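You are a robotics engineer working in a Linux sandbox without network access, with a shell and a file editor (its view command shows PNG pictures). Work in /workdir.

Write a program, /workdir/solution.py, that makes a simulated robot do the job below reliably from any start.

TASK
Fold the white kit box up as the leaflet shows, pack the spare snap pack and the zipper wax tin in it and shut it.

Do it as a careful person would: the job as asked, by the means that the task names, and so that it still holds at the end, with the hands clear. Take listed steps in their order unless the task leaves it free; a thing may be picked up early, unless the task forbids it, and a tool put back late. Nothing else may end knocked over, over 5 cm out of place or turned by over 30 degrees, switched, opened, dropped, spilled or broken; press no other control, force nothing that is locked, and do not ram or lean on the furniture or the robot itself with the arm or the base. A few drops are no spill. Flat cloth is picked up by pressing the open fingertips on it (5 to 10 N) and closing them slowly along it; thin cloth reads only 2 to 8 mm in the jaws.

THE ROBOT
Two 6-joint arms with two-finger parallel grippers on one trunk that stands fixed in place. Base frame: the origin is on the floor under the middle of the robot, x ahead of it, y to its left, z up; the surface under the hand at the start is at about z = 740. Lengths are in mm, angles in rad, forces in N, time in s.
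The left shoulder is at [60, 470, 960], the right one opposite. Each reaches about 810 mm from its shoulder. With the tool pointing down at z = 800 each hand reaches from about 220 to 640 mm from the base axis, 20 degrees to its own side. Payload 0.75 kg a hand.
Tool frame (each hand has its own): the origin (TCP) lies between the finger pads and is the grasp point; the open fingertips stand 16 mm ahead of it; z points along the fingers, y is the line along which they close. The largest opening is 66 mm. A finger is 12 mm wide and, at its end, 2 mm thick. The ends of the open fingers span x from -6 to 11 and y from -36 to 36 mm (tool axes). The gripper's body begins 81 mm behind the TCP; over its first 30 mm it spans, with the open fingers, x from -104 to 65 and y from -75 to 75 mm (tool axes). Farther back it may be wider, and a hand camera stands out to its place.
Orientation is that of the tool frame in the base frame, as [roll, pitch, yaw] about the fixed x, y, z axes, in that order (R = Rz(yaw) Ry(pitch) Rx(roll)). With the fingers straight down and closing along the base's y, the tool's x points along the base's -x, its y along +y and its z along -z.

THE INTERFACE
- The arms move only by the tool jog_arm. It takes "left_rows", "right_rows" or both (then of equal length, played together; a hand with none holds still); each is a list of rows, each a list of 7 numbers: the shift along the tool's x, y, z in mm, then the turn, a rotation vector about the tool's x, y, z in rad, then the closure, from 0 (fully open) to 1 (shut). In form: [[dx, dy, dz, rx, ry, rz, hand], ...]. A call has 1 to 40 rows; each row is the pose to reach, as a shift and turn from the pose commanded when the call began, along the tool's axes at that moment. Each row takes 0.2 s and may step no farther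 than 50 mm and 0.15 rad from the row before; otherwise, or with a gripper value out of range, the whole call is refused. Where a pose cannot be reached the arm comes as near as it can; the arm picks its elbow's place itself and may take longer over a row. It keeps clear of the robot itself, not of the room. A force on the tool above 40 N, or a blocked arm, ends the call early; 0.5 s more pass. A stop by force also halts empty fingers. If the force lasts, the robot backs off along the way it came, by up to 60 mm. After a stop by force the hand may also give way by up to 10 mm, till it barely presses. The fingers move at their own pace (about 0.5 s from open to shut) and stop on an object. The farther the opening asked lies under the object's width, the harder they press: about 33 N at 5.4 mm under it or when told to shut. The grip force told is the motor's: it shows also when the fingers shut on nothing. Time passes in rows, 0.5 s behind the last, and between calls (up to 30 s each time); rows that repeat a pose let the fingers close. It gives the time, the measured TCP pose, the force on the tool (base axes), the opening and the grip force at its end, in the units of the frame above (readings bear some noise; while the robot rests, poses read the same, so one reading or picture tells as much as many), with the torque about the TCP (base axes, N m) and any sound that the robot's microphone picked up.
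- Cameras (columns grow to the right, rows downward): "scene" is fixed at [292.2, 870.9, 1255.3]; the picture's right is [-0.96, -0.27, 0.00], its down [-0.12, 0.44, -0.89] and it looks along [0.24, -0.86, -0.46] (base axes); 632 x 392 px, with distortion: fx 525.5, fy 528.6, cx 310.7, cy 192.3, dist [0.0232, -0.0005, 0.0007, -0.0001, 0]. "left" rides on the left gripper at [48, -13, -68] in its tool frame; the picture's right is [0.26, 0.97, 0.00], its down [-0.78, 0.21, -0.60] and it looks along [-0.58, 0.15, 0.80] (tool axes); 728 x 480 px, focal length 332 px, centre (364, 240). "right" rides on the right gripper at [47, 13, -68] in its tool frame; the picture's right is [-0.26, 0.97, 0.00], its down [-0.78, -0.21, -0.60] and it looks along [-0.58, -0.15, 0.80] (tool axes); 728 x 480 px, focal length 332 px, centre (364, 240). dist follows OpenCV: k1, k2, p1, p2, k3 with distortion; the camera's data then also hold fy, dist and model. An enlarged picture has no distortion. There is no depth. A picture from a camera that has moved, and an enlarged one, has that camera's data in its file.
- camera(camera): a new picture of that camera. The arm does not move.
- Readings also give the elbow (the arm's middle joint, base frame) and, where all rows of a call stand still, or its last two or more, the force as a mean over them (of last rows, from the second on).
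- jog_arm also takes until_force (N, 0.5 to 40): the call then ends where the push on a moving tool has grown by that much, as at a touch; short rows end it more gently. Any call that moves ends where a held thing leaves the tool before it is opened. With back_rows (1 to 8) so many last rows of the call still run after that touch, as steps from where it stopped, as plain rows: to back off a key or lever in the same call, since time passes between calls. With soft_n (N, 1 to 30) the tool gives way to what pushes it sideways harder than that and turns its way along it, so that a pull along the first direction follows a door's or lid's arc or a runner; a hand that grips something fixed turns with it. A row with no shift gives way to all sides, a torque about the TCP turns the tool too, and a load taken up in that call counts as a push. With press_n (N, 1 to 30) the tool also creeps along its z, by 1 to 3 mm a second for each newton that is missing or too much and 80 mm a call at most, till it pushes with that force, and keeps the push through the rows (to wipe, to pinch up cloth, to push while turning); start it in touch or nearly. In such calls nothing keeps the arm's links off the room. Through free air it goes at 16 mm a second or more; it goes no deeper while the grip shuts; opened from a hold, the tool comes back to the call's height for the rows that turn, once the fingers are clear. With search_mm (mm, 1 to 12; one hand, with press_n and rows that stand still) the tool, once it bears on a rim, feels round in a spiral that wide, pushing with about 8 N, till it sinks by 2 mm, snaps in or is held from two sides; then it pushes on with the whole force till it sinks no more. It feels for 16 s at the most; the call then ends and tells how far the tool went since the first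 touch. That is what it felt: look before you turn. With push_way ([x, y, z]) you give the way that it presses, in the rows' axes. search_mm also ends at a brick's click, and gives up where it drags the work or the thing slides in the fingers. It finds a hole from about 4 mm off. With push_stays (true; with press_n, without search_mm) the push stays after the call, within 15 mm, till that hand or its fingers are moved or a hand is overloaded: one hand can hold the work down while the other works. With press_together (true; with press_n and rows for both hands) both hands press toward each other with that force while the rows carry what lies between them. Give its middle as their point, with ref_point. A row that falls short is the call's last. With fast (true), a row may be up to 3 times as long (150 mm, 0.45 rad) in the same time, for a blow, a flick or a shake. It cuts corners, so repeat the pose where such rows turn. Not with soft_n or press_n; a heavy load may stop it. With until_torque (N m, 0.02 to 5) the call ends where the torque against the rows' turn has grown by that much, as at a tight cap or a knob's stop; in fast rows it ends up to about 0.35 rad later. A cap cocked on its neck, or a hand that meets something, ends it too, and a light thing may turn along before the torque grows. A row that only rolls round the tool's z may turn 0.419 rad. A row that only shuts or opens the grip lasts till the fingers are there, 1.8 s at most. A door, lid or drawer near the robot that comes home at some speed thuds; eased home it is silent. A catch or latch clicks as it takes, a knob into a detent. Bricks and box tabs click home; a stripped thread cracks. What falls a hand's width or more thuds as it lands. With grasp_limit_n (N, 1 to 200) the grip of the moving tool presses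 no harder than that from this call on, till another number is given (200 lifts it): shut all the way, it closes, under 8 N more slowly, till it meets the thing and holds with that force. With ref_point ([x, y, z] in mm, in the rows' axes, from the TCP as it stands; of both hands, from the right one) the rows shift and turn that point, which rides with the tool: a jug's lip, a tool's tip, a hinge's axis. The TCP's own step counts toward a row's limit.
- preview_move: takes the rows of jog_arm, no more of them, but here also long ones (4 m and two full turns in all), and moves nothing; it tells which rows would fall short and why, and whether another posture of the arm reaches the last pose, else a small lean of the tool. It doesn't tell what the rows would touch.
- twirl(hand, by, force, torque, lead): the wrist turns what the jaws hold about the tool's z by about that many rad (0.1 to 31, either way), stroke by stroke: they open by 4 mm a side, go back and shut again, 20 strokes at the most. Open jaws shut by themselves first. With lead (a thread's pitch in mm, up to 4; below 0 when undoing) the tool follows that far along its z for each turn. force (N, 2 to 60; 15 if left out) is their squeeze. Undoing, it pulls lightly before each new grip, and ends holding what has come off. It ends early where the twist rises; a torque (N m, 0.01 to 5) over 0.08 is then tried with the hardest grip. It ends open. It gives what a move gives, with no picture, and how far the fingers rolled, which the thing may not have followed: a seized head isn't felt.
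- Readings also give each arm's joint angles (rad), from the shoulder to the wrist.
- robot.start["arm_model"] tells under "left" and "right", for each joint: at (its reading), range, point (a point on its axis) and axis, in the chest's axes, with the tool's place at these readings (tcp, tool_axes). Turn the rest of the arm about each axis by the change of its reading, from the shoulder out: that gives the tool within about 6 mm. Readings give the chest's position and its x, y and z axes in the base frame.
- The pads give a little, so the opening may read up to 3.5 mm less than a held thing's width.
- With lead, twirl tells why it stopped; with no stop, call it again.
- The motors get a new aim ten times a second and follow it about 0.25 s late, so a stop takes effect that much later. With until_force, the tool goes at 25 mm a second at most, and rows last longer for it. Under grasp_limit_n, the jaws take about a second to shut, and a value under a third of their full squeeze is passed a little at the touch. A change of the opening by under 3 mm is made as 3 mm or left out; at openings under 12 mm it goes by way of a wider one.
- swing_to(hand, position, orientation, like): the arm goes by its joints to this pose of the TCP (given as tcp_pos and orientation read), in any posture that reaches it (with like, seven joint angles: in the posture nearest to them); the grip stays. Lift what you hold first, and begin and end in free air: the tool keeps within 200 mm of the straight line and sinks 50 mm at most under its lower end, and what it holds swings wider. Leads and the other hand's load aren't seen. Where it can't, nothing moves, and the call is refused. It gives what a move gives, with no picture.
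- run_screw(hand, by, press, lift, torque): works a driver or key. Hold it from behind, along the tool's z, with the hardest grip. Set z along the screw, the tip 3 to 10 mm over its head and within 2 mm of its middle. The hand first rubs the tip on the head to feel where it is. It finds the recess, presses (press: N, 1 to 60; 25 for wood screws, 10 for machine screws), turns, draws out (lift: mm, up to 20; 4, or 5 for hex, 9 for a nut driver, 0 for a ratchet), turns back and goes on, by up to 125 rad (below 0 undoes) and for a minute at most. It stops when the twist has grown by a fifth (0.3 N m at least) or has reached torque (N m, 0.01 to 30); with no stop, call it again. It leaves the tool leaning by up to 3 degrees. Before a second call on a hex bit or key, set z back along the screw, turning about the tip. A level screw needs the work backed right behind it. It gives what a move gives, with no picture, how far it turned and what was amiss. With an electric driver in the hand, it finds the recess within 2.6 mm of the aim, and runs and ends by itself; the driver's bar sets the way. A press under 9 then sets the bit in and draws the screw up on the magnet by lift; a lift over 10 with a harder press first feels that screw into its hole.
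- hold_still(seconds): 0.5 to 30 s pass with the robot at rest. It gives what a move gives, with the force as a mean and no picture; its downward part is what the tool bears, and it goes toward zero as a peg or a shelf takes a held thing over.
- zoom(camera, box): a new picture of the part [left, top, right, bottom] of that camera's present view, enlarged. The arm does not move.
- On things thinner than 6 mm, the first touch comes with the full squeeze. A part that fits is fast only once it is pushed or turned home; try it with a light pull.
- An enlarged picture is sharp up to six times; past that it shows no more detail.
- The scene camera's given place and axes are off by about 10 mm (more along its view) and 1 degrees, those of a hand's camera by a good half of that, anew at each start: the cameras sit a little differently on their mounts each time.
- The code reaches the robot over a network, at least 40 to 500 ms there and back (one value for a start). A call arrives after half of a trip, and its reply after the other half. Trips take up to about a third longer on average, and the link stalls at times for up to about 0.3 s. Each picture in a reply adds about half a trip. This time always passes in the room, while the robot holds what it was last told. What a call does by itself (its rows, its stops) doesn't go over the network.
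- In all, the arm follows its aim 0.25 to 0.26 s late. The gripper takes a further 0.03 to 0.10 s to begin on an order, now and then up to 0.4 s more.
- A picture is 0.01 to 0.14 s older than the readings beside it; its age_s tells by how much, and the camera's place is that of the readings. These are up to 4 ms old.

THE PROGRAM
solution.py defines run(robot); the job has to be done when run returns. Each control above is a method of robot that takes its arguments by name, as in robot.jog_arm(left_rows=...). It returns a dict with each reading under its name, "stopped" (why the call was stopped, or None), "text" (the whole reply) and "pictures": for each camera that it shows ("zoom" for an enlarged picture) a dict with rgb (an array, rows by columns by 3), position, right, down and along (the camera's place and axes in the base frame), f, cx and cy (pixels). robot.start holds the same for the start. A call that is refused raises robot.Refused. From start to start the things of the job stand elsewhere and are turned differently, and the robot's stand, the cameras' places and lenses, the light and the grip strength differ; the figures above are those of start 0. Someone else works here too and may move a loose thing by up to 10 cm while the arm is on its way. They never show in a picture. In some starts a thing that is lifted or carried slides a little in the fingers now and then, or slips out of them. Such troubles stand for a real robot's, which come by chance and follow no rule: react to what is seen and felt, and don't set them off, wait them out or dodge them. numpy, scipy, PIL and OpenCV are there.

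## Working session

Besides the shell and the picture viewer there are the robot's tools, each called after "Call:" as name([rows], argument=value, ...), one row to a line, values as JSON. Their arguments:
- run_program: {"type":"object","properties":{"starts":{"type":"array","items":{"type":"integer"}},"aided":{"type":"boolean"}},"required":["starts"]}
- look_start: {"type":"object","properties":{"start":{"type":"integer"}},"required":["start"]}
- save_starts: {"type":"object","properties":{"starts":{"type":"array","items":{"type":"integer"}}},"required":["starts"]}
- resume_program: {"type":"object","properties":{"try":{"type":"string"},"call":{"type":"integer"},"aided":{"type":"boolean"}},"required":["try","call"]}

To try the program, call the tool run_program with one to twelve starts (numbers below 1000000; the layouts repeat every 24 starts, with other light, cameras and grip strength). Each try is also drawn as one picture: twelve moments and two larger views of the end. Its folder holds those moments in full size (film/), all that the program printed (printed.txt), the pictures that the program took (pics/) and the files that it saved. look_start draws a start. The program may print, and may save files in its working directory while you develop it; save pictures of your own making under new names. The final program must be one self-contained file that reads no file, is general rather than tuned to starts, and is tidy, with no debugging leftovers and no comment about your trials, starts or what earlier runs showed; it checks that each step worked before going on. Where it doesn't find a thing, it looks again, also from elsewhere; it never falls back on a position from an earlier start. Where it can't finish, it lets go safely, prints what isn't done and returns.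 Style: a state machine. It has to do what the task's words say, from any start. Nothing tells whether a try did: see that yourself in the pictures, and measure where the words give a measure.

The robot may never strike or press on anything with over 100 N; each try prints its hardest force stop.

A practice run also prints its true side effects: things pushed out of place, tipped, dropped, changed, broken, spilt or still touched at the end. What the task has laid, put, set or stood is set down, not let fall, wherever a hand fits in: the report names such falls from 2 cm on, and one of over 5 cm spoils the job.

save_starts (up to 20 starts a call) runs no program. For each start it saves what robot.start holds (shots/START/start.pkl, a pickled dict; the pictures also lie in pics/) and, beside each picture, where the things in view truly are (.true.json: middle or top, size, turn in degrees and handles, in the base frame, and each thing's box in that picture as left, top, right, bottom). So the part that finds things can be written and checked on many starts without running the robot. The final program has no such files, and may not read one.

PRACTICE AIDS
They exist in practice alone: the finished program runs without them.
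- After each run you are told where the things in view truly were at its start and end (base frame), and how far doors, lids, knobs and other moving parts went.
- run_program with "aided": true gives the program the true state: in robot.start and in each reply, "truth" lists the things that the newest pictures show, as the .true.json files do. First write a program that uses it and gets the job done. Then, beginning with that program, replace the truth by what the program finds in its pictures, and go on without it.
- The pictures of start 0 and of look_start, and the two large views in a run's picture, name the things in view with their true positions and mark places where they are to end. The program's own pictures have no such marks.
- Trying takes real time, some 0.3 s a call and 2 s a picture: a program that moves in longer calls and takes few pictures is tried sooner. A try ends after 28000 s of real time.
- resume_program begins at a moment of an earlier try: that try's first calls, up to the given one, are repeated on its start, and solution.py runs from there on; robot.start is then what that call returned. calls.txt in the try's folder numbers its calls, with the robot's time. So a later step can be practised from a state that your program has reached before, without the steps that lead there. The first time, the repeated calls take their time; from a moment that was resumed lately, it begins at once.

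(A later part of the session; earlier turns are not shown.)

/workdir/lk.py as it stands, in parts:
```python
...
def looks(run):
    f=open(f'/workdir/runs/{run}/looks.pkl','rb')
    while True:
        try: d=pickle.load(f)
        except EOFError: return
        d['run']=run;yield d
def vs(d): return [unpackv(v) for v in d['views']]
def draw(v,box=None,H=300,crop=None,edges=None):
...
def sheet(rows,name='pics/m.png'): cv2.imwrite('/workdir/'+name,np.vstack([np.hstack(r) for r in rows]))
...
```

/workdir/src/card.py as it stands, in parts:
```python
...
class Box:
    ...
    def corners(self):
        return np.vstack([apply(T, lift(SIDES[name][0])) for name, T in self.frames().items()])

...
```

```bash
cd /workdir && cat src/pack.py src/job.py
```

```text
from craft import *
# ---8<---
# ---------------------------------------------------------------- packing and shutting

SQUEEZE = 14.0
FLAP = 45.8
TUCK_SLOPE = 150


class Packer(Folder):
    """Puts the things into the box and shuts it."""

    def __init__(self, robot):
        super().__init__(robot)
        self.held = self.on_lid = None

    # -- packing

    def lies_inside(self, item):
        """Whether the thing lies on the box's floor, clear of where the wings and the flap come down."""
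        corners = apply(inv(self.box.T) @ item.T, item.corners)
        return np.abs(corners[:, 0]).max() < 75 and np.abs(corners[:, 1] - 5).max() < 56

    def places_for(self, item):
        """Where across the box the thing may be put, beside what lies there already."""
        taken = [apply(inv(self.box.T) @ other.T, other.corners)[:, 0] for other in self.items
                 if other is not item and other.packed]
        half = item.corners[:, 0].max()
        for side in (1, -1):
            inner = max((side * corners).max() for corners in taken) if taken else -np.inf
            if inner + 2 * half + 5 < 72:
                yield side * (np.clip((inner + 72) / 2, abs(item.across), 70 - half) if taken else abs(item.across))

    def plan_transfer(self, item):
        """A hand, and its poses for taking the thing and for setting it down."""
        trial = copy.copy(self)
        trial.items = [other for other in self.items if other is not item]
        trial.room = copy.copy(self.room)
        trial.room.back = max(self.room.back, self.room.depth(item.points()).max() + 25)
        walls, options = standing(self.box), []

        def fits(hand, step, room):
            return trial.allowed(hand, [step, step.shifted(80 * Z)]) and clearance(hand, step, walls) > room
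        for hand, (grasp, turns) in itertools.product(HANDS, item.grasps()):
            pick = next((step for gap in (OPEN, item.width + 10) if fits(hand, step := Step(item.T @ grasp, gap), 3)), None)
            for turn, across in itertools.product(turns, self.places_for(item)) if pick else ():
                put = Step(self.box.T @ pose(rot(Z * turn * RAD), [across, 3, 2 * HALF_CARD]) @ grasp, item.width + 9)
                if fits(hand, put, 1):
                    spare = min(0.3, *(self[hand].spare(step.T) for step in (pick, put)))
                    wrist = abs(joints(hand, pick.T)[5] - joints(hand, put.T)[5])
                    options.append((spare - 2 * (1 + grasp[2, 2]) - 0.03 * wrist, hand, pick, put))
        if not options:
            raise Stuck(f"no hand can take the {item.name} to the box")
        return max(options, key=lambda option: option[0])[1:]

    def aim_at(self, hand, item):
        """Looks at the thing from the hand above it; tells whether it lies where it was thought to."""
        view = self.picture(hand)
        share, T = item.fit(view, item.T, 10)
        if share < 0.5:
            self.spot_items([view, self.picture("scene")])
            return False
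        moved, item.T = offset(T, item.T), T
        return np.linalg.norm(moved[:2]) < 8 and abs(moved[5]) < 0.15

    def transfer(self, item):
        """Takes the thing and sets it down in the box, carrying it as low as the walls allow."""
        for _ in range(4):
            hand, pick, put = self.plan_transfer(item)
            self.approach(**{hand: pick.shifted(70 * Z)})
            before = item.T
            if self.aim_at(hand, item):
                break
            if not item.seen:
                raise Stuck(f"the {item.name} is no longer there")
        else:
            raise Stuck(f"the {item.name} does not stay in one place")
        pick = Step(item.T @ inv(before) @ pick.T, pick.gap)
        self.place(60, **{hand: [pick.shifted(30 * Z), pick]})
        self.grip(hand, 0, grasp_limit_n=SQUEEZE)
        self.held, item.put = (hand, item, pick), False
        self.probe(hand, pick)
        self.carry_item([Step(pick.shifted(70 * Z).T, 0.0)], 80)
        self.set_down(put, self.confirm)
        item.put = True
        self.park(hand)

    def holds_item(self):
        hand, item, _ = self.held
        return item.width - 7 < self[hand].gap < item.width + 4

    def carry_item(self, way, speed):
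        hand, item, _ = self.held
        if not (self.holds_item() and self.place(speed, 2.5, **{hand: way}) and self.holds_item()):
            raise Stuck(f"the {item.name} is not in the fingers")

    def set_down(self, put, check=None):
        """Takes the held thing over the walls to a place, lowers it until it is borne there, and lets it go."""
        hand, item, pick = self.held
        self.carry_item(self.route(hand, self[hand].step, Step(put.shifted(68 * Z).T, 0.0), 1, TABLE + 72), 150)
        if check:
            check()
        self.carry_item([Step(put.shifted(8 * Z).T, 0.0)], 60)
        self.move(20, **{hand: [Step(put.T, 0.0, -1.5 * Z)]})
        self.probe(hand, put)
        self.grip(hand, put.gap, grasp_limit_n=200)
        self.held, item.T = None, put.T @ inv(pick.T) @ item.T
        self.move(60, True, **{hand: [self[hand].step.shifted(70 * Z)]})

    def plan_fetch(self, item):
        """A way for a fingertip to draw a far thing over the table to where a hand can take it."""
        others = np.vstack([card_points(self.box)] + [other.points() for other in self.items if other is not item and other.T is not None])
        trial = copy.copy(self)
        trial.items = [other for other in self.items if other is not item]
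        trial.room = copy.copy(self.room)
        trial.room.back = max(self.room.back, self.room.depth(item.points()).max() + 15)
        top = apply(item.T, THICKNESS * Z)
        hand = min(HANDS, key=lambda hand: np.linalg.norm(top - SHOULDER[hand]))
        heading = heading_of(top - SHOULDER[hand])
        for far, turn, pitch in itertools.product((70, 110, 150), (0, 25, -25, 50, -50, 90, -90), (75, 65, 55, 45)):
            shift = rot(Z * (heading + turn) * RAD) @ X * -far
            way = [fingertip(pointing(heading, pitch, 180), top + shift * t) for t in np.linspace(0, 1, 5)]
            there = copy.copy(item)
            there.T = pose(p=shift) @ item.T
            gaps = np.linalg.norm((others[:, None] - [top + shift * t for t in (0.5, 1)])[..., :2], axis=-1)
            if gaps.min() > 50 and self.room.depth(top + shift) > 60 and trial.allowed(hand, way + [way[0].shifted(60 * Z)]):
                if trial.imagine(self.box, lambda rig: rig.plan_transfer(there)):
                    return hand, way
        raise Stuck(f"the {item.name} is out of reach")

    def fetch(self, item):
        hand, way = self.plan_fetch(item)
        self.approach(**{hand: way[0].shifted(60 * Z)})
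        if self.aim_at(hand, item):
            hand, way = self.plan_fetch(item)
            self.place(60, **{hand: [way[0].shifted(10 * Z)]})
            self.move(30, **{hand: [way[0], Step(way[0].T, 0.0, -6 * Z)]})
            self.move(50, **{hand: [Step(step.T, 0.0, -6 * Z) for step in way[1:]]})
            self.release(hand)
        self.park(hand)

    # -- shutting

    def closed_to(self, slope, flap=None):
        """The box with its lid turned so far over from flat, the back wall having gone first."""
        back = min(90, slope - ramp(slope, (40, 0), (100, 10)))
        return self.box.bent({"back": back, "lid": slope - back, "flap": flap or self.box.angles["flap"]})

    def closer(self, slope, swing, flip):
        """The shut fingers on the outside of the lid. They begin at its end and slide toward its crease."""
        point = apply(self.closed_to(slope).frames()["lid"], [0, LID_END - ramp(slope, (60, 12), (125, 63)), -HALF_CARD])
        R = Crease(self.box, "back").facing(ramp(slope, (90, 32), (150, 50)), swing, flip)
        return Step(holding(R, [2.5, 0, TIP], point), 0.0)

    def tucks(self, top):
        """Ways for the free hand: a fence before the front wall, then its upright fingers push the flap's edge in."""
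        back = self.box.T[:3, 1]
        for swing, roll, pitch in itertools.product((0, 15, -15, 30, -30), (0, 180), (42, 50)):
            low, steep = (pointing(self.box.yaw + 90, p, 0) @ rot(X * swing * RAD) @ rot(Z * roll * RAD) for p in (pitch, 66))
            corner = max(block((-3, 8), [0], [TIP]), key=lambda p: (steep @ p)[2])
            fence = Step(holding(low, corner, self.box.point(0, -69.5, 45)), 0.0 if swing else 50.0)
            edges = [apply(self.closed_to(TUCK_SLOPE, flap).frames()["flap"], [0, LID_END + FLAP, -HALF_CARD])
                     for flap in np.linspace(min(self.box.angles["flap"], 70) - 8, top, 8)]
            arc = [Step(holding(steep, corner, edge - 9 * Z), 0.0) for edge in edges]
            yield [fence.shifted(-30 * back), fence], [arc[0].shifted(-30 * back)], arc

    def plan_shut(self, top=107):
        """The hand for the lid and how it is turned, and the other hand's way."""
        hand = Crease(self.box, "back").hand()
        swept = np.vstack([standing(self.closed_to(slope), ["front", "top", "inner"]) for slope in range(110, TUCK_SLOPE + 1, 8)])
        for turned in itertools.product(SWINGS, (90, -90)):
            way = [self.closer(slope, *turned) for slope in np.linspace(25, 180, 12)]
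            if self.allowed(hand, way + [self.above(hand, way[0]), self.above(hand, way[-1])]):
                taken = Sweep(hand, [self.closer(slope, *turned) for slope in (TUCK_SLOPE, 166)])
                ways = ((fence, start, arc) for fence, start, arc in self.tucks(top)
                        if taken.leaves(arc[-1]) > 4 and clearance(OTHER[hand], fence[-1], swept) > 5)
                if tuck := self.imagine(self.box, lambda rig: rig.choose(OTHER[hand], ways, standing(self.box, carried_by("back")), 0)):
                    return hand, turned, tuck
        raise Stuck("the hands have no room to shut the box")

    def turn_lid(self, slope, speed):
        """Takes the finger on the lid along with it to a slope."""
        hand, turned = self.on_lid
        now = self.box.angles["back"] + self.box.angles["lid"]
        self.work(speed, hand, [self.closer(s, *turned) for s in np.linspace(now, slope, math.ceil(abs(slope - now) / 10) + 1)[1:]])
        self.box, self.unsure = self.closed_to(slope), ["back", "lid", "flap"]
        self.probe(hand, self.closer(slope, *turned))

    def lower_lid(self):
        """Pushes the back wall upright and the lid over until its flap hangs just above the front wall."""
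        hand, turned, (fence, _, _) = self.arrange(lambda rig: rig.plan_shut(), *STATIONS["lid"])
        first = self.closer(self.box.angles["back"] + self.box.angles["lid"] - 15, *turned)
        self.on_lid = hand, turned
        self.approach(**{hand: first.shifted(30 * self.box.T[:3, 1]), OTHER[hand]: fence[0]})
        self.place(50, **{hand: [first], OTHER[hand]: fence[1:]})
        self.turn_lid(TUCK_SLOPE, 40)
        self.move(60, True, **{OTHER[hand]: fence[:1]})

    def tuck_flap(self, top):
        """Bends the flap in with the free hand and lowers the lid until the flap has passed the front wall."""
        hand = OTHER[self.on_lid[0]]
        fence, start, arc = self.plan_shut(top)[2]
        back = self.box.T[:3, 1]
        self.place(60, **{hand: start})
        self.work(25, hand, arc)
        if (lag := (tip_of(arc[-1].T) - self[hand].tip) @ back) > 4:
            self.work(25, hand, [self[hand].step.shifted(min(lag - 3, 8) * back)])
        self.probe(hand, arc[-1])
        self.turn_lid(166, 20)
        self.box = self.box.bent({"flap": 97})
        self.move(50, True, **{hand: [arc[-1].shifted(10 * Z - 45 * back), Step(fence[0].shifted(-30 * back).T, OPEN)]})

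    def press_lid(self):
        hand, turned = self.on_lid
        self.turn_lid(180, 20)
        self.move(20, **{hand: [Step(self.closer(180, *turned).T, 0.0, -3 * Z)]})
        self.probe(hand)
        self.wait(6)
        self.box, self.unsure = self.box.bent({"back": 88, "lid": 93, "flap": 87}), ["back", "lid"]
        self.release(hand)
        self.park(OTHER[hand])
        self.park(hand)
from pack import *
from collections import Counter
# ---8<---
# ---------------------------------------------------------------- the job

# For each kind of panel: how far it is turned, for how many seconds, how far at most, where it should come to rest, and where at least.
BENDS = {"side": (157, 6, 168, 87.5, 83), "front": (92, 3, 92, 45, 28), "wing": (168, 5, 176, 97, 92),
         "flap": (120, 2, 135, 61, 48), "back": (97, 4, 100, 40, 28)}
ATTEMPTS = 5


class Job(Packer):
    """The state machine. Each state does one thing, looks at the result, and names the state to go on with."""

    def __init__(self, robot):
        super().__init__(robot)
        self.tops = {name: bend[0] for name, bend in BENDS.items()}
        self.attempts = Counter()
        self.interrupted = None

    def attempt(self, what):
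        self.attempts[what] += 1
        if self.attempts[what] > ATTEMPTS:
            raise GiveUp(f"{what} did not work")

    def bend(self, *names):
        """Folds the first of the panels that does not stand high enough yet; tells whether there was one."""
        _, seconds, most, rest, least = BENDS[kind(names[0])]
        for name in names:
            if self.box.angles[name] < least:
                self.attempt(f"folding {name}")
                self.turn_up(name, self.tops[kind(name)], seconds)
                self.look()
                if self.box.angles[name] > 0.7 * rest:
                    self.tops[kind(name)] = min(most, self.tops[kind(name)] + (rest - self.box.angles[name]) / SET)
                return True
        return False

    def survey(self):
        self.attempt("finding the box")
        self.calibrate()
        self.look()
        return "sides"

    def sides(self):
        return "sides" if self.bend(("side", -1), ("side", 1)) else "ears"

    def ears(self):
        for s, w in itertools.product((-1, 1), (1, -1)):
            if self.box.angles["ear", s, w] < 65:
                self.attempt(f"folding {'ear', s, w}")
                self.fold_ear(s, w)
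                self.look()
                return "ears"
        return "front"

    def front(self):
        return "front" if self.bend("front") else "roll"

    def roll(self):
        self.attempt("rolling the front wall")
        self.roll_front()
        self.look_at_roll()
        return "lock" if self.box.angles["front"] > 80 and self.box.angles["top"] > 55 else "roll"

    def lock(self):
        self.attempt("locking the tabs")
        self.lock_tabs()
        self.look_at_roll()
        if self.clicks >= 2 and self.box.angles["front"] > 80:
            return "wings"
        return "lock" if self.attempts["locking the tabs"] % 2 else "roll"

    def look_at_roll(self):
        """The rolled wall hides its own inside, so once both tabs have clicked only its outside is looked at."""
        self.unsure = ["front"] if self.clicks >= 2 else list(ROLLED)
        self.look()

    def wings(self):
        return "wings" if self.bend(("wing", -1), ("wing", 1)) else "flap"

    def flap(self):
        return "flap" if self.bend("flap") else "back"

    def back(self):
        return "back" if self.bend("back") else "pack"

    def pack(self):
        for item in self.items:
            if not item.seen:
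                self.search(item)
            item.packed = item.put and self.lies_inside(item)
        if not any(item.packed for item in self.items):
            self.arrange(lambda rig: rig.plan_shut(), *STATIONS["lid"])
        for item in self.items:
            if not item.packed:
                self.attempt(f"packing the {item.name}")
                if self.imagine(self.box, lambda rig: rig.plan_transfer(item)):
                    self.transfer(item)
                else:
                    self.fetch(item)
                self.look()
                return "pack"
        return "lower"

    def lower(self):
        self.attempt("lowering the lid")
        self.lower_lid()
        return "tuck"

    def tuck(self):
        self.attempt("tucking the flap in")
        self.tuck_flap(104 + 3 * self.attempts["tucking the flap in"])
        self.unsure = ["flap"]
        if not self.follow():
            raise Stuck("the box has slid away")
        if self.box.angles["flap"] > 85:
            return "shut"
        self.turn_lid(TUCK_SLOPE, 20)
        return "tuck"

    def shut(self):
        self.press_lid()
        self.wait(3)
        self.look()
        return "done" if self.box.angles["back"] + self.box.angles["lid"] > 172 else "lower"

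    def recover(self):
        self.back_off()
        if self.interrupted != "survey":
            self.look()
        return "lower" if self.interrupted in ("tuck", "shut") else self.interrupted

    def back_off(self):
        """Puts back a thing that is still held, lets go of the card, and takes the hands away."""
        if self.held and self.holds_item():
            self.set_down(self.held[2])
        self.held = None
        for hand in HANDS:
            self.grip(hand, min(OPEN, self[hand].gap + 20), grasp_limit_n=200)
        self.park(*HANDS)

    def run(self, state="survey"):
        while state != "done":
            try:
                state = getattr(self, state)()
            except Stuck as trouble:
                print(f"In state {state}: {trouble}.")
                self.attempt(f"getting on in state {state}")
                if state != "recover":
                    self.interrupted, state = state, "recover"
```

```bash
cd /workdir && cat src/ops.py lk.py brief.py ed.py mock.py t16.py; cat solution.py
```

```text
from job import *
from dev import extra
import pickle,time,os
np.set_printoptions(precision=1,suppress=True,linewidth=200)
import builtins,sys
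if 'mock' not in sys.argv[0] and os.path.exists('solution.py') and os.getcwd()!='/workdir':
    _P=builtins.print;_L=open('log.txt','w',buffering=1);builtins.print=lambda *a,**k:_P(*a,file=_L)
NAMES={'front':'front wall','top':'wall top','inner':'inner wall','back':'back wall','lid':'lid','flap':'lid flap'}
for s,n in ((-1,'left'),(1,'right')):
    NAMES['side',s]=n+' side';NAMES['wing',s]=n+' lid wing';NAMES['ear',s,-1]=n+' front ear';NAMES['ear',s,1]=n+' back ear'
def short(k): return k if isinstance(k,str) else k[0][0]+''.join('-+'[x>0] for x in k[1:])
def packv(v):
    d={k:x for k,x in v.__dict__.items() if k not in('smooth','hidden','shade','rgb')};d['png']=cv2.imencode('.png',v.rgb)[1];return d
def unpackv(d):
    v=View(dict(rgb=cv2.imdecode(d['png'],1),f=d['focus'][0],fy=d['focus'][1],cx=d['centre'][0],cy=d['centre'][1],position=d['told'][:3,3],right=d['told'][:3,0],down=d['told'][:3,1],along=d['told'][:3,2]),d['camera'],d['tool']);v.eye=d['eye'];return v
def fmt(A): return ' '.join(f'{short(k)}={v:.0f}' for k,v in A.items() if abs(v)>.9 and not(k[0] in('side','ear') and A.get('inner',0)>80 and abs(v-91)<3.5))
class Ops(Job):
    truth=None;t=0;n=0;mock=False;cheat=True;stop=None
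    def take(s,r):
        super().take(r)
        if s.truth is None: s.truth={};s.n=-1
        s.t=r.get('time_s',s.t);s.n+=1
        for t in r.get('truth') or []:
            k=t['name'].replace('white kit box ','');o=s.truth.get(k)
            if o and 'centre' in t and k in('white kit box','spare snap pack','zipper wax tin') and (math.dist(o['centre'],t['centre'])>25 or t['tilt']>6 and t['tilt']>o['tilt']+3): print('  ~',s.n,k,o['centre'],'->',t['centre'],'tilt',t['tilt']) if k!='white kit box' or not s.__dict__.get('moving') else 0
            s.truth[k]=t
        e=[l for l in extra(r) if l.strip()] if 'text' in r else []
        if e and 'time_s' in r and len(r.get('pictures') or [])<2: print('  !',s.n,[l[:160] for l in e])
        return r
    def true_angles(s): return {k:float(s.truth[n]['now']) for k,n in NAMES.items() if n in s.truth}
    def true_error(s):
        t=s.truth.get('white kit box')
        return f"tilt {t['tilt']} true-est {np.r_[np.array(t['centre'][:2])-s.box.T[:2,3],(t['yaw']-s.box.yaw+90)%180-90]}" if t else ''
    def views(s):
        s.last=super().views();return s.last
    def follow(s):
        if s.mock: s.unsure=[];return [1]
        before,creases=s.box,list(s.unsure)
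        import rig;t0=rig.track;got=[]
        rig.track=lambda *a:(got.append(t0(*a)),got[0])[1]
        r=super().follow();rig.track=t0;A=s.true_angles()
        o='est: '+' '.join(f'{short(k)}={v:.0f}' for k,v in got[0].box.angles.items() if k in creases or abs(v-A.get(k,v))>9)+f' fit {got[0].share:.2f}'
        print(f'look #{s.n} t={s.t:.0f}',fmt(A),o,'moved',offset(s.box.T,before.T)[[0,1,5]]/[1,1,RAD],s.true_error())
        pickle.dump(dict(views=[packv(v) for v in s.last],creases=creases,before=before,box=s.box,true=A,truth=s.truth.get('white kit box'),hands={h:s[h].step for h in HANDS},items=[it.T for it in s.items],n=s.n),open('looks.pkl','ab'))
        return r
    def spot_items(s,views):
        if s.mock:
            for it in s.items:
                t=s.truth[it.name];it.seen=True
                if it.T is None: it.T=pose(rot(Z*t['yaw']*RAD),[*t['centre'][:2],TABLE])
            return
        super().spot_items(views)
        print('    items',*[None if not it.seen else (np.array(s.truth[it.name]['centre'][:2])-it.T[:2,3]).round() if it.name in s.truth else it.T[:2,3].round() for it in s.items])
    def confirm(s):
        if s.mock: return
        import rig;F=rig.Fit;got=[]
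        rig.Fit=lambda *a,**k:(got.append(F(*a,**k)),got[0])[1]
        try: super().confirm()
        finally: rig.Fit=F;f=got[0];print('    confirm',f.expected,round(f.share,2),offset(f.box.T,s.box.T)[[0,1,5]]/[1,1,RAD])
    def probe(s,hand,step=None):
        if s.mock or not s.truth: print('    probe gap',s[hand].gap,'F',s[hand].force,'err',None if step is None else s[hand].tip-tip_of(step.T));return
        F=s[hand].force;s.picture('scene');print('    probe',fmt(s.true_angles()),s.true_error(),'gap',s[hand].gap,'F',F,'err',None if step is None else s[hand].tip-tip_of(step.T))
    def aim_at(s,hand,item):
        if s.mock: return True
        T=item.T;r=super().aim_at(hand,item);print('    aim',r,None if item.T is None else offset(item.T,T)[[0,1,5]]/[1,1,RAD]);return r
    def attempt(s,what):
        print('#--',what,s.attempts[what]+1,'call',s.n);super().attempt(what)
    def press(b,force=HOLD,**steps):
        if len(steps)==1:
            for h,st in steps.items(): print('  holder',h,apply(inv(b.box.T),tip_of(st.T))[:2].round(),'pitch',round(math.asin(-st.T[2,2])/RAD))
        super().press(force,**steps)
    def carry(b,goal):
        print('#carry',goal.T[:2,3],round(goal.yaw));b.moving=1;super().carry(goal)
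    def slide(b,goal):
        print('#slide',goal.T[:2,3],round(goal.yaw));b.moving=1;super().slide(goal)
    def arrange(b,*a):
        r=super().arrange(*a);b.moving=0;return r
    def fetch(s,item):
        print('#fetch',item.name)
        if s.mock: w=s.plan_fetch(item)[1]
        super().fetch(item)
        if s.mock: item.T=pose(p=tip_of(w[-1].T)-tip_of(w[0].T))@item.T
    def search(s,item):
        print('#search',item.name);super().search(item)
    def roll_front(s):
        super().roll_front();s.clicks+=2*s.mock
    def calibrate(s):
        super().calibrate();print('misfits',s.calibration.misfits,'room',round(heading_of(s.room.inward),1),round(s.room.edge),round(s.room.back))
    def save(s,tag):
        if s.mock: return
        d={k:v for k,v in s.__dict__.items() if k not in('robot','reply','last')};c=d['calibration']=copy.copy(s.calibration);c.fits=[]
        v=d['scene']=copy.copy(s.scene);v.rgb=v.smooth=v.hidden=v.shade=None
        pickle.dump(d,open(f'state_{s.n}.pkl','wb'));print('#== state',tag,'call',s.n)
    @classmethod
    def load(c,robot,path):
        s=c.__new__(c);s.__dict__.update(pickle.load(open(path,'rb')));s.robot=robot;s.reply=robot.start
        for it in s.items: it.seen=getattr(it,'seen',it.T is not None);it.put=getattr(it,'put',it.packed)
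        s.__dict__={'unsure':[],'held':None}|s.__dict__
        return s
def _saving(name):
    def state(s):
        if name==s.stop: return 'done'
        s.save(name);return getattr(Job,name)(s)
    setattr(Ops,name,state)
for _n in 'sides ears front roll lock wings flap back pack lower tuck shut'.split(): _saving(_n)
def go(robot,path=None,state='survey',**k):
    b=Ops.load(robot,path) if path else Ops(robot);b.__dict__.update(k)
    try: b.run(state);print('END done')
    except (Stuck,GiveUp) as e: print('END',e)
    return b
import os;os.environ['OMP_NUM_THREADS']=os.environ['OPENBLAS_NUM_THREADS']='1'
import sys,glob; sys.path.insert(0,'/workdir/src')
from ops import *
cv2.setNumThreads(1)
def looks(run):
    f=open(f'/workdir/runs/{run}/looks.pkl','rb')
    while True:
        try: d=pickle.load(f)
        except EOFError: return
        d['run']=run;yield d
def vs(d): return [unpackv(v) for v in d['views']]
def draw(v,box=None,H=300,crop=None,edges=None):
    im=v.rgb[...,::-1].copy();k=1
    if crop is not None:
        p=v.project(crop);p=p[p[:,0]>-5000];lo=(p.min(0)-20).clip(0,v.size-20).astype(int);hi=np.maximum((p.max(0)+20).clip(0,v.size),lo+20).astype(int);im=im[lo[1]:hi[1],lo[0]:hi[0]]
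    else: lo=np.zeros(2)
    k=min(H/im.shape[0],1.5*H/im.shape[1]);im=cv2.resize(im,None,fx=k,fy=k,interpolation=cv2.INTER_AREA)
    if box is not None:
        _,o,p,found,off,_=edges_in(v,box,2)
        for q,f,e in zip((v.project(p)-lo+.5)*k-.5,found,off): cv2.circle(im,tuple(int(round(c)) for c in q),1,(0,200,0) if f and abs(e)<1.5 else (0,0,255),-1)
    out=np.zeros((H,int(1.5*H),3),'u1');out[:im.shape[0],:im.shape[1]]=im[:H,:int(1.5*H)];return out
def sheet(rows,name='pics/m.png'): cv2.imwrite('/workdir/'+name,np.vstack([np.hstack(r) for r in rows]))
import json
def scene_of(d,V):
    """the full scene picture taken right after the look"""
    fs=sorted(glob.glob(f"/workdir/runs/{d['run']}/pics/*_[rs]*.png"));h=V[2].rgb
    if not hasattr(scene_of,'c'): scene_of.c={}
    if d['run'] not in scene_of.c: scene_of.c[d['run']]={f:int(cv2.imread(f)[::7,::7].sum()) for f in fs if 'right' in f}
    k=int(h[::7,::7].sum());f=[f for f,x in scene_of.c[d['run']].items() if x==k][0];f=fs[fs.index(f)+1];assert 'scene' in f
    j=json.load(open(f[:-4]+'.json'));j['rgb']=cv2.imread(f)[...,::-1];v=View(j,'scene');v.eye=V[0].eye@inv(V[0].told)@v.told;return v
import sys,re,os
for d in sys.argv[1:]:
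    f=d+'/log.txt' if os.path.exists(d+'/log.txt') else d+'/printed.txt'
    out=[];prev={}
    for l in open(f):
        l=l.rstrip()
        if l.startswith('#--'):
            m=re.match(r'#-- (.*) (\d+) call (\d+)',l);w=re.sub(r"folding |[(),' ]|packing the |the ",'',m[1])[:10];out.append(f"| {w}"+(f'#{m[2]}' if m[2]!='1' else '')+f'@{m[3]}')
        elif l.startswith(('#carry','#slide','#fetch','#search')): out.append(l.split()[0][1:].upper())
        elif l.startswith('In state'): out.append('<'+l[9:]+'>')
        elif l.startswith('look'):
            A=dict(re.findall(r'([a-z+-]+)=(-?\d+)',l.split('est:')[0]));A.pop('t');ch=[f'{k}={v}' for k,v in A.items() if abs(int(v)-int(prev.get(k,0)))>3];prev|=A
            out+=ch
            if 'est:' in l:
                E=dict(re.findall(r'([a-z+-]+)=(-?\d+)',l.split('est:')[1]));out+=[f'(est {k}={v})' for k,v in E.items() if abs(int(v)-int(prev.get(k,v)))>4]
            m=re.search(r'fit ([\d.]+)',l)
            if m and float(m[1])<.6: out.append('fit'+m[1])
        elif l.startswith('  !'): out.append('!'+l.split("['")[-1].split('["')[-1][:38].replace('heard: ',''))
        elif l.startswith('  ~') and 'white' in l: out.append('~box')
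        elif l.startswith(('END','Not done','Trace')): out.append(l[:200])
    print(d[5:],' '.join(out)[:int(os.environ.get('W',1500))])
def sub(f,*pairs):
    s=open('/workdir/src/'+f).read()
    for a,b in pairs:
        if isinstance(a,tuple):
            i=s.index(a[0]);j=s.index(a[1],i) if a[1] else len(s);s=s[:i]+b+s[j:]
        else:
            assert s.count(a)==1,(f,a,s.count(a));s=s.replace(a,b)
    open('/workdir/src/'+f,'w').write(s)
"""kinematic dry run: python mock.py start   (pictures are those of the start; Dev.mock=True; calibrate is skipped)"""
import os;os.environ['OMP_NUM_THREADS']=os.environ['OPENBLAS_NUM_THREADS']='1'
import sys,pickle,json,glob,runpy,copy; sys.path.insert(0,'/workdir/src')
from ops import *
import rig
class Refused(Exception):pass
class Fake:
    Refused=Refused
    def __init__(s,n):
        d=pickle.load(open(f'/workdir/shots/{n}/start.pkl','rb'));s.pics=d['pictures']
        s.truth=json.load(open(glob.glob(f'/workdir/shots/{n}/pics/*scene*.true.json')[0]))['things']
        s.T={h:pose(Rotation.from_euler('xyz',d[h+'_orientation']).as_matrix(),d[h+'_tcp_pos']) for h in HANDS};s.gap={h:66. for h in HANDS};s.t=0;s.n=0
        s.start=dict(s.rep(),pictures=s.pics)
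    def rep(s):
        r=dict(time_s=s.t,stopped=None,text='',truth=s.truth,pictures={})
        for h in HANDS:
            r.update({h+'_tcp_pos':s.T[h][:3,3].tolist(),h+'_orientation':Rotation.from_matrix(s.T[h][:3,:3]).as_euler('xyz').tolist(),h+'_finger_gap':max(s.gap[h],47 if getattr(s,'limit',200)<100 else 1.8),h+'_ft_force':[0,0,0],h+'_finger_force':0})
        return r
    def jog_arm(s,left_rows=None,right_rows=None,**k):
        rows={h:r for h,r in zip(HANDS,(left_rows,right_rows)) if r};T0=dict(s.T);s.limit=k.get('grasp_limit_n',getattr(s,'limit',200));s.n+=1;warn={}
        N=len(next(iter(rows.values())));assert 1<=N<=40
        for i in range(N):
            for h,r in rows.items():
                T=T0[h]@pose(rot(r[i][3:6]),r[i][:3]);D=inv(s.T[h])@T;assert 0<=r[i][6]<=1
                assert np.linalg.norm(D[:3,3])<=50 and np.linalg.norm(rotvec(D[:3,:3]))<=.15
                q0=joints(h,s.T[h]);s.T[h]=T;s.gap[h]=66*(1-r[i][6]);q=joints(h,T)
                if (q<JOINT_LOW).any() or (q>JOINT_HIGH).any() or np.abs(forward(h,q)-T).max()>.5 or np.abs(q-q0).max()>.6: warn[h+' limit']=q.round(2).tolist()
                if q[4]<.12: warn[h+' singular']=q.round(2).tolist()
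                p=hand_points(h,Step(T,s.gap[h]))
                if ((p[:,0]<182)&(p[:,2]<836)).any(): warn[h+' stand']=1
                if hasattr(Fake,'room') and Fake.room.depth(p).max()>Fake.room.back: warn[h+' back']=round(Fake.room.depth(p).max()-Fake.room.back)
            g=clearance('left',Step(s.T['left'],s.gap['left']),hand_points('right',Step(s.T['right'],s.gap['right'])))
            if g<warn.get('hands',5): warn['hands']=round(g,1)
        s.t+=N*.2+.5
        key=tuple(sorted(warn))
        if warn and key!=getattr(s,'last',None):
            import traceback;print('WARN call',s.n,warn,[f.name for f in traceback.extract_stack()[-7:-2]])
        if warn or s.n>getattr(s,'lastn',0)+3: s.last=key
        if warn: s.lastn=s.n
        return s.rep()
    def hold_still(s,seconds): s.t+=seconds;s.n+=1;return s.rep()
    def camera(s,camera): s.n+=1;return dict(stopped=None,text='taken',truth=s.truth,pictures={camera:s.pics[camera]})
    def zoom(s,camera,box): s.n+=1;return dict(stopped=None,text='taken',truth=s.truth,pictures={'zoom':s.pics[camera]})
import motion;motion.trailing=lambda h,T:(np.zeros(6),np.zeros(6));motion.STIFFNESS=motion.STIFFNESS*1e6
Ops.mock=True
def load(c,robot,path):
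    s=c.__new__(c);s.__dict__.update(pickle.load(open(path,'rb')));s.robot=robot;s.views=[];s.reply=robot.start;Fake.room=s.room
    for h in HANDS: robot.T[h]=s[h].told;robot.gap[h]=s[h].gap;s[h].aim=Step(s[h].told,s[h].gap)
    return s
Ops.load=classmethod(load)
import builtins;P=builtins.print
builtins.print=lambda *x,**k:P(*x,**{'end':'\n' if '-v' in sys.argv else ' ',**k}) if 'file' in k or '-v' in sys.argv or (x and str(x[0]).startswith(('WARN','In state','#c','#s','#f','END'))) else None
import functools
for n in [int(a) for a in sys.argv[1:] if a!='-v'] or [20]:
    def calibrate(s):
        s.calibration.misfits=0
        s.box=Box(pickle.load(open('/workdir/scenes.pkl','rb'))[n][1]);s.room=Fake.room=pickle.load(open('/workdir/rooms.pkl','rb'))[n];s.park(*HANDS)
        for h in HANDS:
            for st in s.viewpoints(h,4): s.travel(**{h:st})
            s.park(h)
    Rig.calibrate=calibrate
    F=Fake(n);t=time.time()
    try: runpy.run_path('/workdir/solution.py')['run'](F);P(n,'ok',F.n,'calls',round(F.t),'s; cpu',round(time.time()-t))
    except (Stuck,GiveUp) as e: P(n,'STUCK',e)
from lk import *
import multiprocessing as mp
def one(d):
    V=vs(d);cr=tuple(d['creases']);b=d['before']
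    if cr and kind(cr[0])=='side':
        s=cr[0][1];cr+=(('ear',s,1),('ear',s,-1));b=b.bent({c:-18 for c in cr[1:]})
    t=time.time();f=track(V,b,cr);e=offset(f.box.T,d['box'].T)[[0,1,5]]/[1,1,RAD]
    return f"{d['run'][4:]} {d['n']} share {f.share:.2f} n {f.count} d {e} "+' '.join(f"{short(c)} {f.box.angles[c]:.0f}/{d['true'].get(c,np.nan):.0f}" for c in cr)+f' {time.time()-t:.1f}s'
if __name__=='__main__':
    L=[d for r in sys.argv[1:] for d in looks(r) if d['creases']and not('lid' in d['creases'] and r.startswith('058'))]
    with mp.Pool(2) as p:
        for l in p.imap(one,L): print(l)
import sys; sys.path.insert(0,'/workdir/src')
from ops import *
def run(robot):
    go(robot)
```

```bash
cd /workdir && W=2200 python brief.py runs/060_start*
```

```text
060_start11 | findingbox@0 | side-1@37 SLIDE fit0.12 s-=86 e--=-12 e-+=-12 (est s-=35) (est e--=11) (est e-+=11) | side-1#2@82 s-=91 e--=-29 e-+=-29 (est s-=29) (est e--=22) (est e-+=27) | side-1#3@109 (est s-=29) (est e--=26) (est e-+=27) | side-1#4@135 (est s-=28) (est e--=26) (est e-+=27) | side-1#5@164 e--=-35 e-+=-35 (est s-=26) (est e--=32) (est e-+=32) | side-1#6@193 END folding ('side', -1) did not work
060_start16 | findingbox@0 | side-1@37 SLIDE fit0.08 SLIDE e--=71 | side-1#2@99 e--=75 | side-1#3@123 | side-1#4@148 | side-1#5@173 | side-1#6@198 END folding ('side', -1) did not work
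060_start17 | findingbox@0 | side-1@36 SLIDE fit0.14 s-=88 e--=-19 e-+=-19 | side1@81 CARRY s+=84 e+-=-4 e++=-4 | ear-11@124 e-+=93 | ear-1-1@150 e--=94 | ear11@176 e++=93 | ear1-1@202 e+-=95 | front@230 CARRY s-=88 front=43 | rollingfro@272 !click, click'] front=90 top=79 inner=100 | lockingtab@301 | wing-1@315 CARRY fit0.59 w-=95 fit0.59 | wing1@358 w+=99 fit0.59 | flap@385 CARRY fit0.56 flap=60 fit0.57 | back@429 back=39 fit0.51 | sparesnapp@452 fit0.53 | zipperwaxt@478 fit0.53 | loweringli@506 | tuckingfla@518 back=86 lid=76 flap=95 (est flap=15) fit0.36 <tuck: the box has slid away.> | gettingoni@530 lid=81 (est flap=76) fit0.39 (est flap=112) fit0.38 (est flap=76) fit0.38 (est flap=112) fit0.40 (est flap=112) fit0.39 (est flap=112) fit0.39 (est flap=112) fit0.39 (est flap=112) fit0.40 (est flap=112) fit0.39 <recover: the box is not to be seen.> | gettingoni@606 (est flap=112) fit0.40 (est flap=112) fit0.41 (est flap=104) fit0.40 (est flap=112) fit0.39 (est flap=112) fit0.39 (est flap=112) fit0.38 (est flap=112) fit0.39 (est flap=112) fit0.39 (est flap=112) fit0.38 <recover: the box is not to be seen.> | gettingoni#2@682 (est flap=112) fit0.39 (est flap=112) fit0.40 (est flap=112) fit0.38 (est flap=112) fit0.40 (est flap=112) fit0.38 (est flap=112) fit0.38 (est flap=112) fit0.39 (est flap=112) fit0.40 (est flap=112) fit0.39 <recover: the box is not to be seen.> | gettingoni#3@758 (est flap=112) fit0.39 (est flap=112) fit0.40 (est flap=108) fit0.40 (est flap=71) fit0.39 (est flap=71) fit0.38 (est flap=70) fit0.38 (est flap=70) fit0.38 (est flap=112) fit0.41 (est flap=71) fit0.38 <recover: the box is not to be seen.> | gettingoni#4@834 (est flap=112) fit0.39 (est flap=112) fit0.33 (est flap=112) fit0.39 (est flap=112) fit0.41 (est flap=112) fit0.40 (est flap=112) fit0.39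 (est flap=76) fit0.38 (est flap=112) fit0.41 (est flap=77) fit0.37 <recover: the box is not to be seen.> | gettingoni#5@910 (est flap=112) fit0.38 (est flap=112) fit0.34 (est flap=112) fit0.39 (est flap=112) fit0.44 (est flap=71) fit0.38 (est flap=71) fit0.38 (est flap=112) fit0.44 (est flap=112) fit0.38 (est flap=112) fit0.40 <recover: the box is not to be seen.> | gettingoni#6@986 END getting on in sta
060_start19 | findingbox@0 | side-1@37 SLIDE fit0.08 SLIDE s-=89 e--=-24 e-+=-24 | side1@99 CARRY s+=88 e+-=-18 e++=-18 | ear-11@141 e-+=93 | ear-1-1@168 e--=92 | ear11@195 e++=93 | ear1-1@221 e+-=93 | front@247 CARRY s-=89 front=48 | rollingfro@286 !click, click'] front=90 top=80 inner=100 | lockingtab@314 top=91 inner=88 | wing-1@328 CARRY fit0.48 w-=97 fit0.48 | wing1@367 w+=98 fit0.51 | flap@391 CARRY flap=60 | back@432 back=39 fit0.39 fit0.37 fit0.37 fit0.40 fit0.40 fit0.43 fit0.42 fit0.42 fit0.42 <back: the box is not to be seen.> | gettingoni@526 fit0.43 fit0.31 fit0.41 fit0.43 fit0.44 fit0.43 fit0.35 fit0.43 fit0.44 <recover: the box is not to be seen.> | gettingoni@602 fit0.39 fit0.35 fit0.43 fit0.42 fit0.38 fit0.45 (est back=44) fit0.24 fit0.38 fit0.40 <recover: the box is not to be seen.> | gettingoni#2@678 fit0.42 fit0.43 fit0.44 fit0.44 fit0.39 fit0.43 fit0.41 fit0.38 fit0.41 <recover: the box is not to be seen.> | gettingoni#3@754 fit0.44 fit0.43 fit0.41 fit0.44 fit0.43 fit0.40 (est back=44) fit0.30 fit0.44 fit0.42 <recover: the box is not to be seen.> | gettingoni#4@830 fit0.41 fit0.39 fit0.40 fit0.42 fit0.39 fit0.43 fit0.43 fit0.41 fit0.41 <recover: the box is not to be seen.> | gettingoni#5@906 fit0.42 fit0.40 fit0.38 fit0.39 fit0.42 fit0.43 (est back=44) fit0.25 fit0.44 fit0.44 <recover: the box is not to be seen.> | gettingoni#6@982 END getting on in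 state recover did not work
060_start20 | findingbox@0 | side-1@37 SLIDE fit0.14 s-=86 e--=-14 e-+=-14 | side1@85 CARRY s+=87 e+-=-14 e++=-14 | ear-11@123 e-+=93 | ear-1-1@150 e--=94 | ear11@177 e++=93 | ear1-1@204 e+-=95 | front@232 CARRY front=44 | rollingfro@275 !click, click'] front=90 top=80 inner=99 | lockingtab@306 top=87 inner=92 fit0.59 | wing-1@320 CARRY w-=98 | wing1@364 w+=96 | flap@388 CARRY flap=55 fit0.58 | back@431 back=39 fit0.43 fit0.44 fit0.46 | sparesnapp@468 fit0.47 | zipperwaxt@495 fit0.47 | loweringli@524 | tuckingfla@536 back=89 lid=72 flap=58 (est flap=-1) fit0.26 <tuck: the box has slid away.> | gettingoni@548 back=49 lid=44 (est back=90) (est lid=76) (est flap=64) fit0.24 (est back=90) (est lid=76) (est flap=64) fit0.25 (est back=90) (est lid=76) (est flap=72) fit0.24 (est back=90) (est lid=76) (est flap=71) fit0.19 (est back=90) (est lid=76) (est flap=72) fit0.25 (est back=90) (est lid=76) (est flap=67) fit0.23 (est back=90) (est lid=76) (est flap=80) fit0.19 (est back=90) (est lid=76) (est flap=67) fit0.23 (est back=90) (est lid=76) (est flap=72) fit0.24 <recover: the box is not to be seen.> | gettingoni@624 (est back=90) (est lid=76) (est flap=72) fit0.25 (est back=90) (est lid=76) (est flap=73) fit0.25 (est back=90) (est lid=76) (est flap=43) fit0.18 (est back=90) (est lid=76) (est flap=72) fit0.21 (est back=90) (est lid=76) (est flap=72) fit0.25 (est back=90) (est lid=76) (est flap=66) fit0.23 (est back=90) (est lid=76) (est flap=97) fit0.20 (est back=90) (est lid=76) (est flap=67) fit0.23 (est back=90) (est lid=76) (est flap=66) fit0.28 <recover: the box is not to be seen.> | gettingoni#2@700 (est back=90) (est lid=76) (est flap=65) fit0.26 (est back=90) (est lid=76) (est flap=65) fit0.23 (est back=90) (est lid=76) (est flap=80) fit0.25 (est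 back=90) (est lid=76) (est flap=72) fit0.20 (est back=90) (est lid=76) (est flap=43) fit0.13 (est back=90) (est lid=76) (est flap=65) fit0.23 (est back=90) (est lid=76) (est flap=80) fit0.20 (est back=90) (est lid=76) (est flap=67) fit0.23 (est back=90) (est lid=76) (est flap=67) fit0.24 <recover: the box is not to be seen.> | gettingoni#3@776 (est back=90) (est lid=76) (est flap=66) fit0.23 (est back=90) (est lid=76) (est flap=65)
060_start6 | findingbox@0 | side-1@37 SLIDE fit0.05 SLIDE s-=85 e--=-9 e-+=-9 | side1@95 s+=91 e+-=-32 e++=-32 | ear-11@121 e-+=95 | ear-1-1@149 e--=94 | ear11@175 s+=84 e++=93 | ear1-1@202 e+-=93 | front@229 CARRY front=48 | rollingfro@268 !click, click'] front=90 top=80 inner=100 fit0.58 | lockingtab@297 inner=96 fit0.56 | wing-1@309 CARRY fit0.45 fit0.46 w-=101 fit0.45 | wing1@358 w+=93 fit0.47 | flap@384 CARRY fit0.54 flap=60 fit0.46 | back@427 back=39 flap=56 fit0.43 fit0.29 fit0.45 fit0.30 fit0.43 (est back=12) fit0.11 fit0.43 fit0.30 fit0.38 <back: the box is not to be seen.> | gettingoni@520 fit0.44 fit0.40 fit0.44 fit0.36 fit0.43 fit0.25 fit0.35 fit0.39 fit0.32 <recover: the box is not to be seen.> | gettingoni@596 fit0.43 fit0.32 fit0.43 fit0.44 fit0.43 fit0.28 fit0.35 fit0.40 fit0.42 <recover: the box is not to be seen.> | gettingoni#2@672 fit0.44 fit0.29 fit0.45 fit0.30 fit0.43 fit0.42 fit0.32 fit0.39 fit0.42 <recover: the box is not to be seen.> | gettingoni#3@748 fit0.45 | sparesnapp@756 fit0.44 fit0.46 | zipperwaxt@788 fit0.45 | loweringli@814 | tuckingfla@824 back=87 lid=80 flap=95 (est flap=112) fit0.24 <tuck: the box has slid away.> | gettingoni@834 lid=86 (est lid=76) fit0.31 (est lid=76) fit0.31 (est lid=76) fit0.31 (est lid=76) (est flap=61) fit0.30 (est lid=76) (est flap=62) fit0.31 (est lid=76) (est flap=61) fit0.32 (est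 lid=76) fit0.30 (est lid=76) (est flap=62) fit0.32 (est lid=76) (est flap=62) fit0.32 <recover: the box is not to be seen.> | gettingoni#4@910 (est lid=76) fit0.32 (est lid=76) fit0.27 (est lid=76) fit0.34 (est lid=76) (est flap=62) fit0.29 (est lid=76) (est flap=62) fit0.30 (est lid=76) (est flap=61) fit0.31 (est lid=76) (est flap=61) fit0.27 (est lid=76) fit0.32 (est lid=76) fit0.35 <recover: the box is not to be seen.> | gettingoni#5@986 (est lid=76) fit0.31 (est lid=76) fit0.27 (est lid=76) fit0.30 (est lid=76) fit0.30 (est lid=76) fit0.33 (est lid=76) fit0.33 (est lid=76) fit0.33 (est lid=76) fit0.33 (est lid=76) fit0.33 <recover: the box is not to be seen.> | gettingoni#6@1062 END getting on in state recover did not work
060_start7 | findingbox@0 | side-1@38 SLIDE fit0.05 SLIDE fit0.13 s-=88 e--=-18 e-+=-18 | side1@105 CARRY s+=90 e+-=-26 e++=-26 | ear-11@146 s-=84 e-+=93 | ear-1-1@170 e--=93 | ear11@197 s+=85 e++=92 | ear1-1@225 e+-=92 | front@249 CARRY s+=90 front=47 | rollingfro@291 front=90 top=78 inner=101 (est top=62) (est inner=59) fit0.52 | lockingtab@316 !click, click'] top=89 inner=91 (est top=62) (est inner=59) fit0.51 | wing-1@328 CARRY (est top=62) (est inner=59) fit0.46 w-=102 (est top=62) (est inner=59) fit0.46 | wing1@371 w+=93 (est top=62) (est inner=59) fit0.52 | flap@397 CARRY (est top=62) (est inner=59) fit0.49 flap=61 (est top=62) (est inner=59) fit0.50 | back@436 <back: there is no place on the table where the hands have room for it.> | gettingoni@436 (est top=62) (est inner=59) fit0.49 | back#2@444 <back: there is no place on the table where the hands have room for it.> | gettingoni#2@444 (est top=62) (est inner=59) fit0.49 | back#3@452 <back: there is no place on the table where the hands have room for it.> | gettingoni#3@452 (est top=62) (est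 inner=59) fit0.48 | back#4@460 <back: there is no place on the table where the hands have room for it.> | gettingoni#4@460 (est top=62) (est inner=59) fit0.49 | back#5@468 <back: there is no place on the table where the hands have room for it.> | gettingoni#5@468 (est top=62) (est inner=59) fit0.49 | back#6@476 END folding back did not work
060_start9 | findingbox@0 | side-1@36 SLIDE fit0.12 s-=88 e--=-20 e-+=-20 | side1@82 CARRY s+=85 e+-=-11 e++=-11 | ear-11@126 s-=84 e-+=92 | ear-1-1@150 e--=90 | ear11@178 e++=95 | ear1-1@205 e+-=94 | front@233 CARRY s-=89 front=49 | rollingfro@273 front=90 top=79 inner=100 (est inner=56) | lockingtab@302 top=90 inner=89 (est top=74) (est inner=56) | lockingtab#2@316 (est top=75) (est inner=55) | rollingfro#2@330 (est top=80) (est inner=95) | lockingtab#3@355 (est top=75) (est inner=56) | lockingtab#4@368 (est top=74) (est inner=55) | rollingfro#3@380 (est top=73) (est inner=56) | lockingtab#5@407 (est top=73) (est inner=56) | lockingtab#6@421 END locking the tabs did not work
```

```bash
cd /workdir && cat > t19.py <<'E'
from lk import *
def truebox(d):
    A=d['box'].angles|d['true'];return Box(d['box'].T,A)
rows=[]
for run,n0 in (('060_start11',70),('060_start19',440),('060_start6',435),('060_start9',295)):
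    d=next(d for d in looks(run) if d['n']>=n0);V=vs(d);b=truebox(d)
    f=Fit(V,b,ON_TABLE,mm=20,shake=.003);print(run,d['n'],f.share,f.count,[round(v.white) for v in V])
    rows.append([draw(v,f.box,H=330,crop=f.box.corners()) for v in f.views])
sheet(rows)
E
python t19.py
```

```text
060_start11 82 0.8263841421736159 1209 [181, 182, 205]
060_start19 458 0.6303317535545023 532 [161, 162, 185]
060_start6 452 0.6245772266065389 554 [148, 165, 157]
060_start9 302 0.7578520770010132 748 [185, 207, 180]
```

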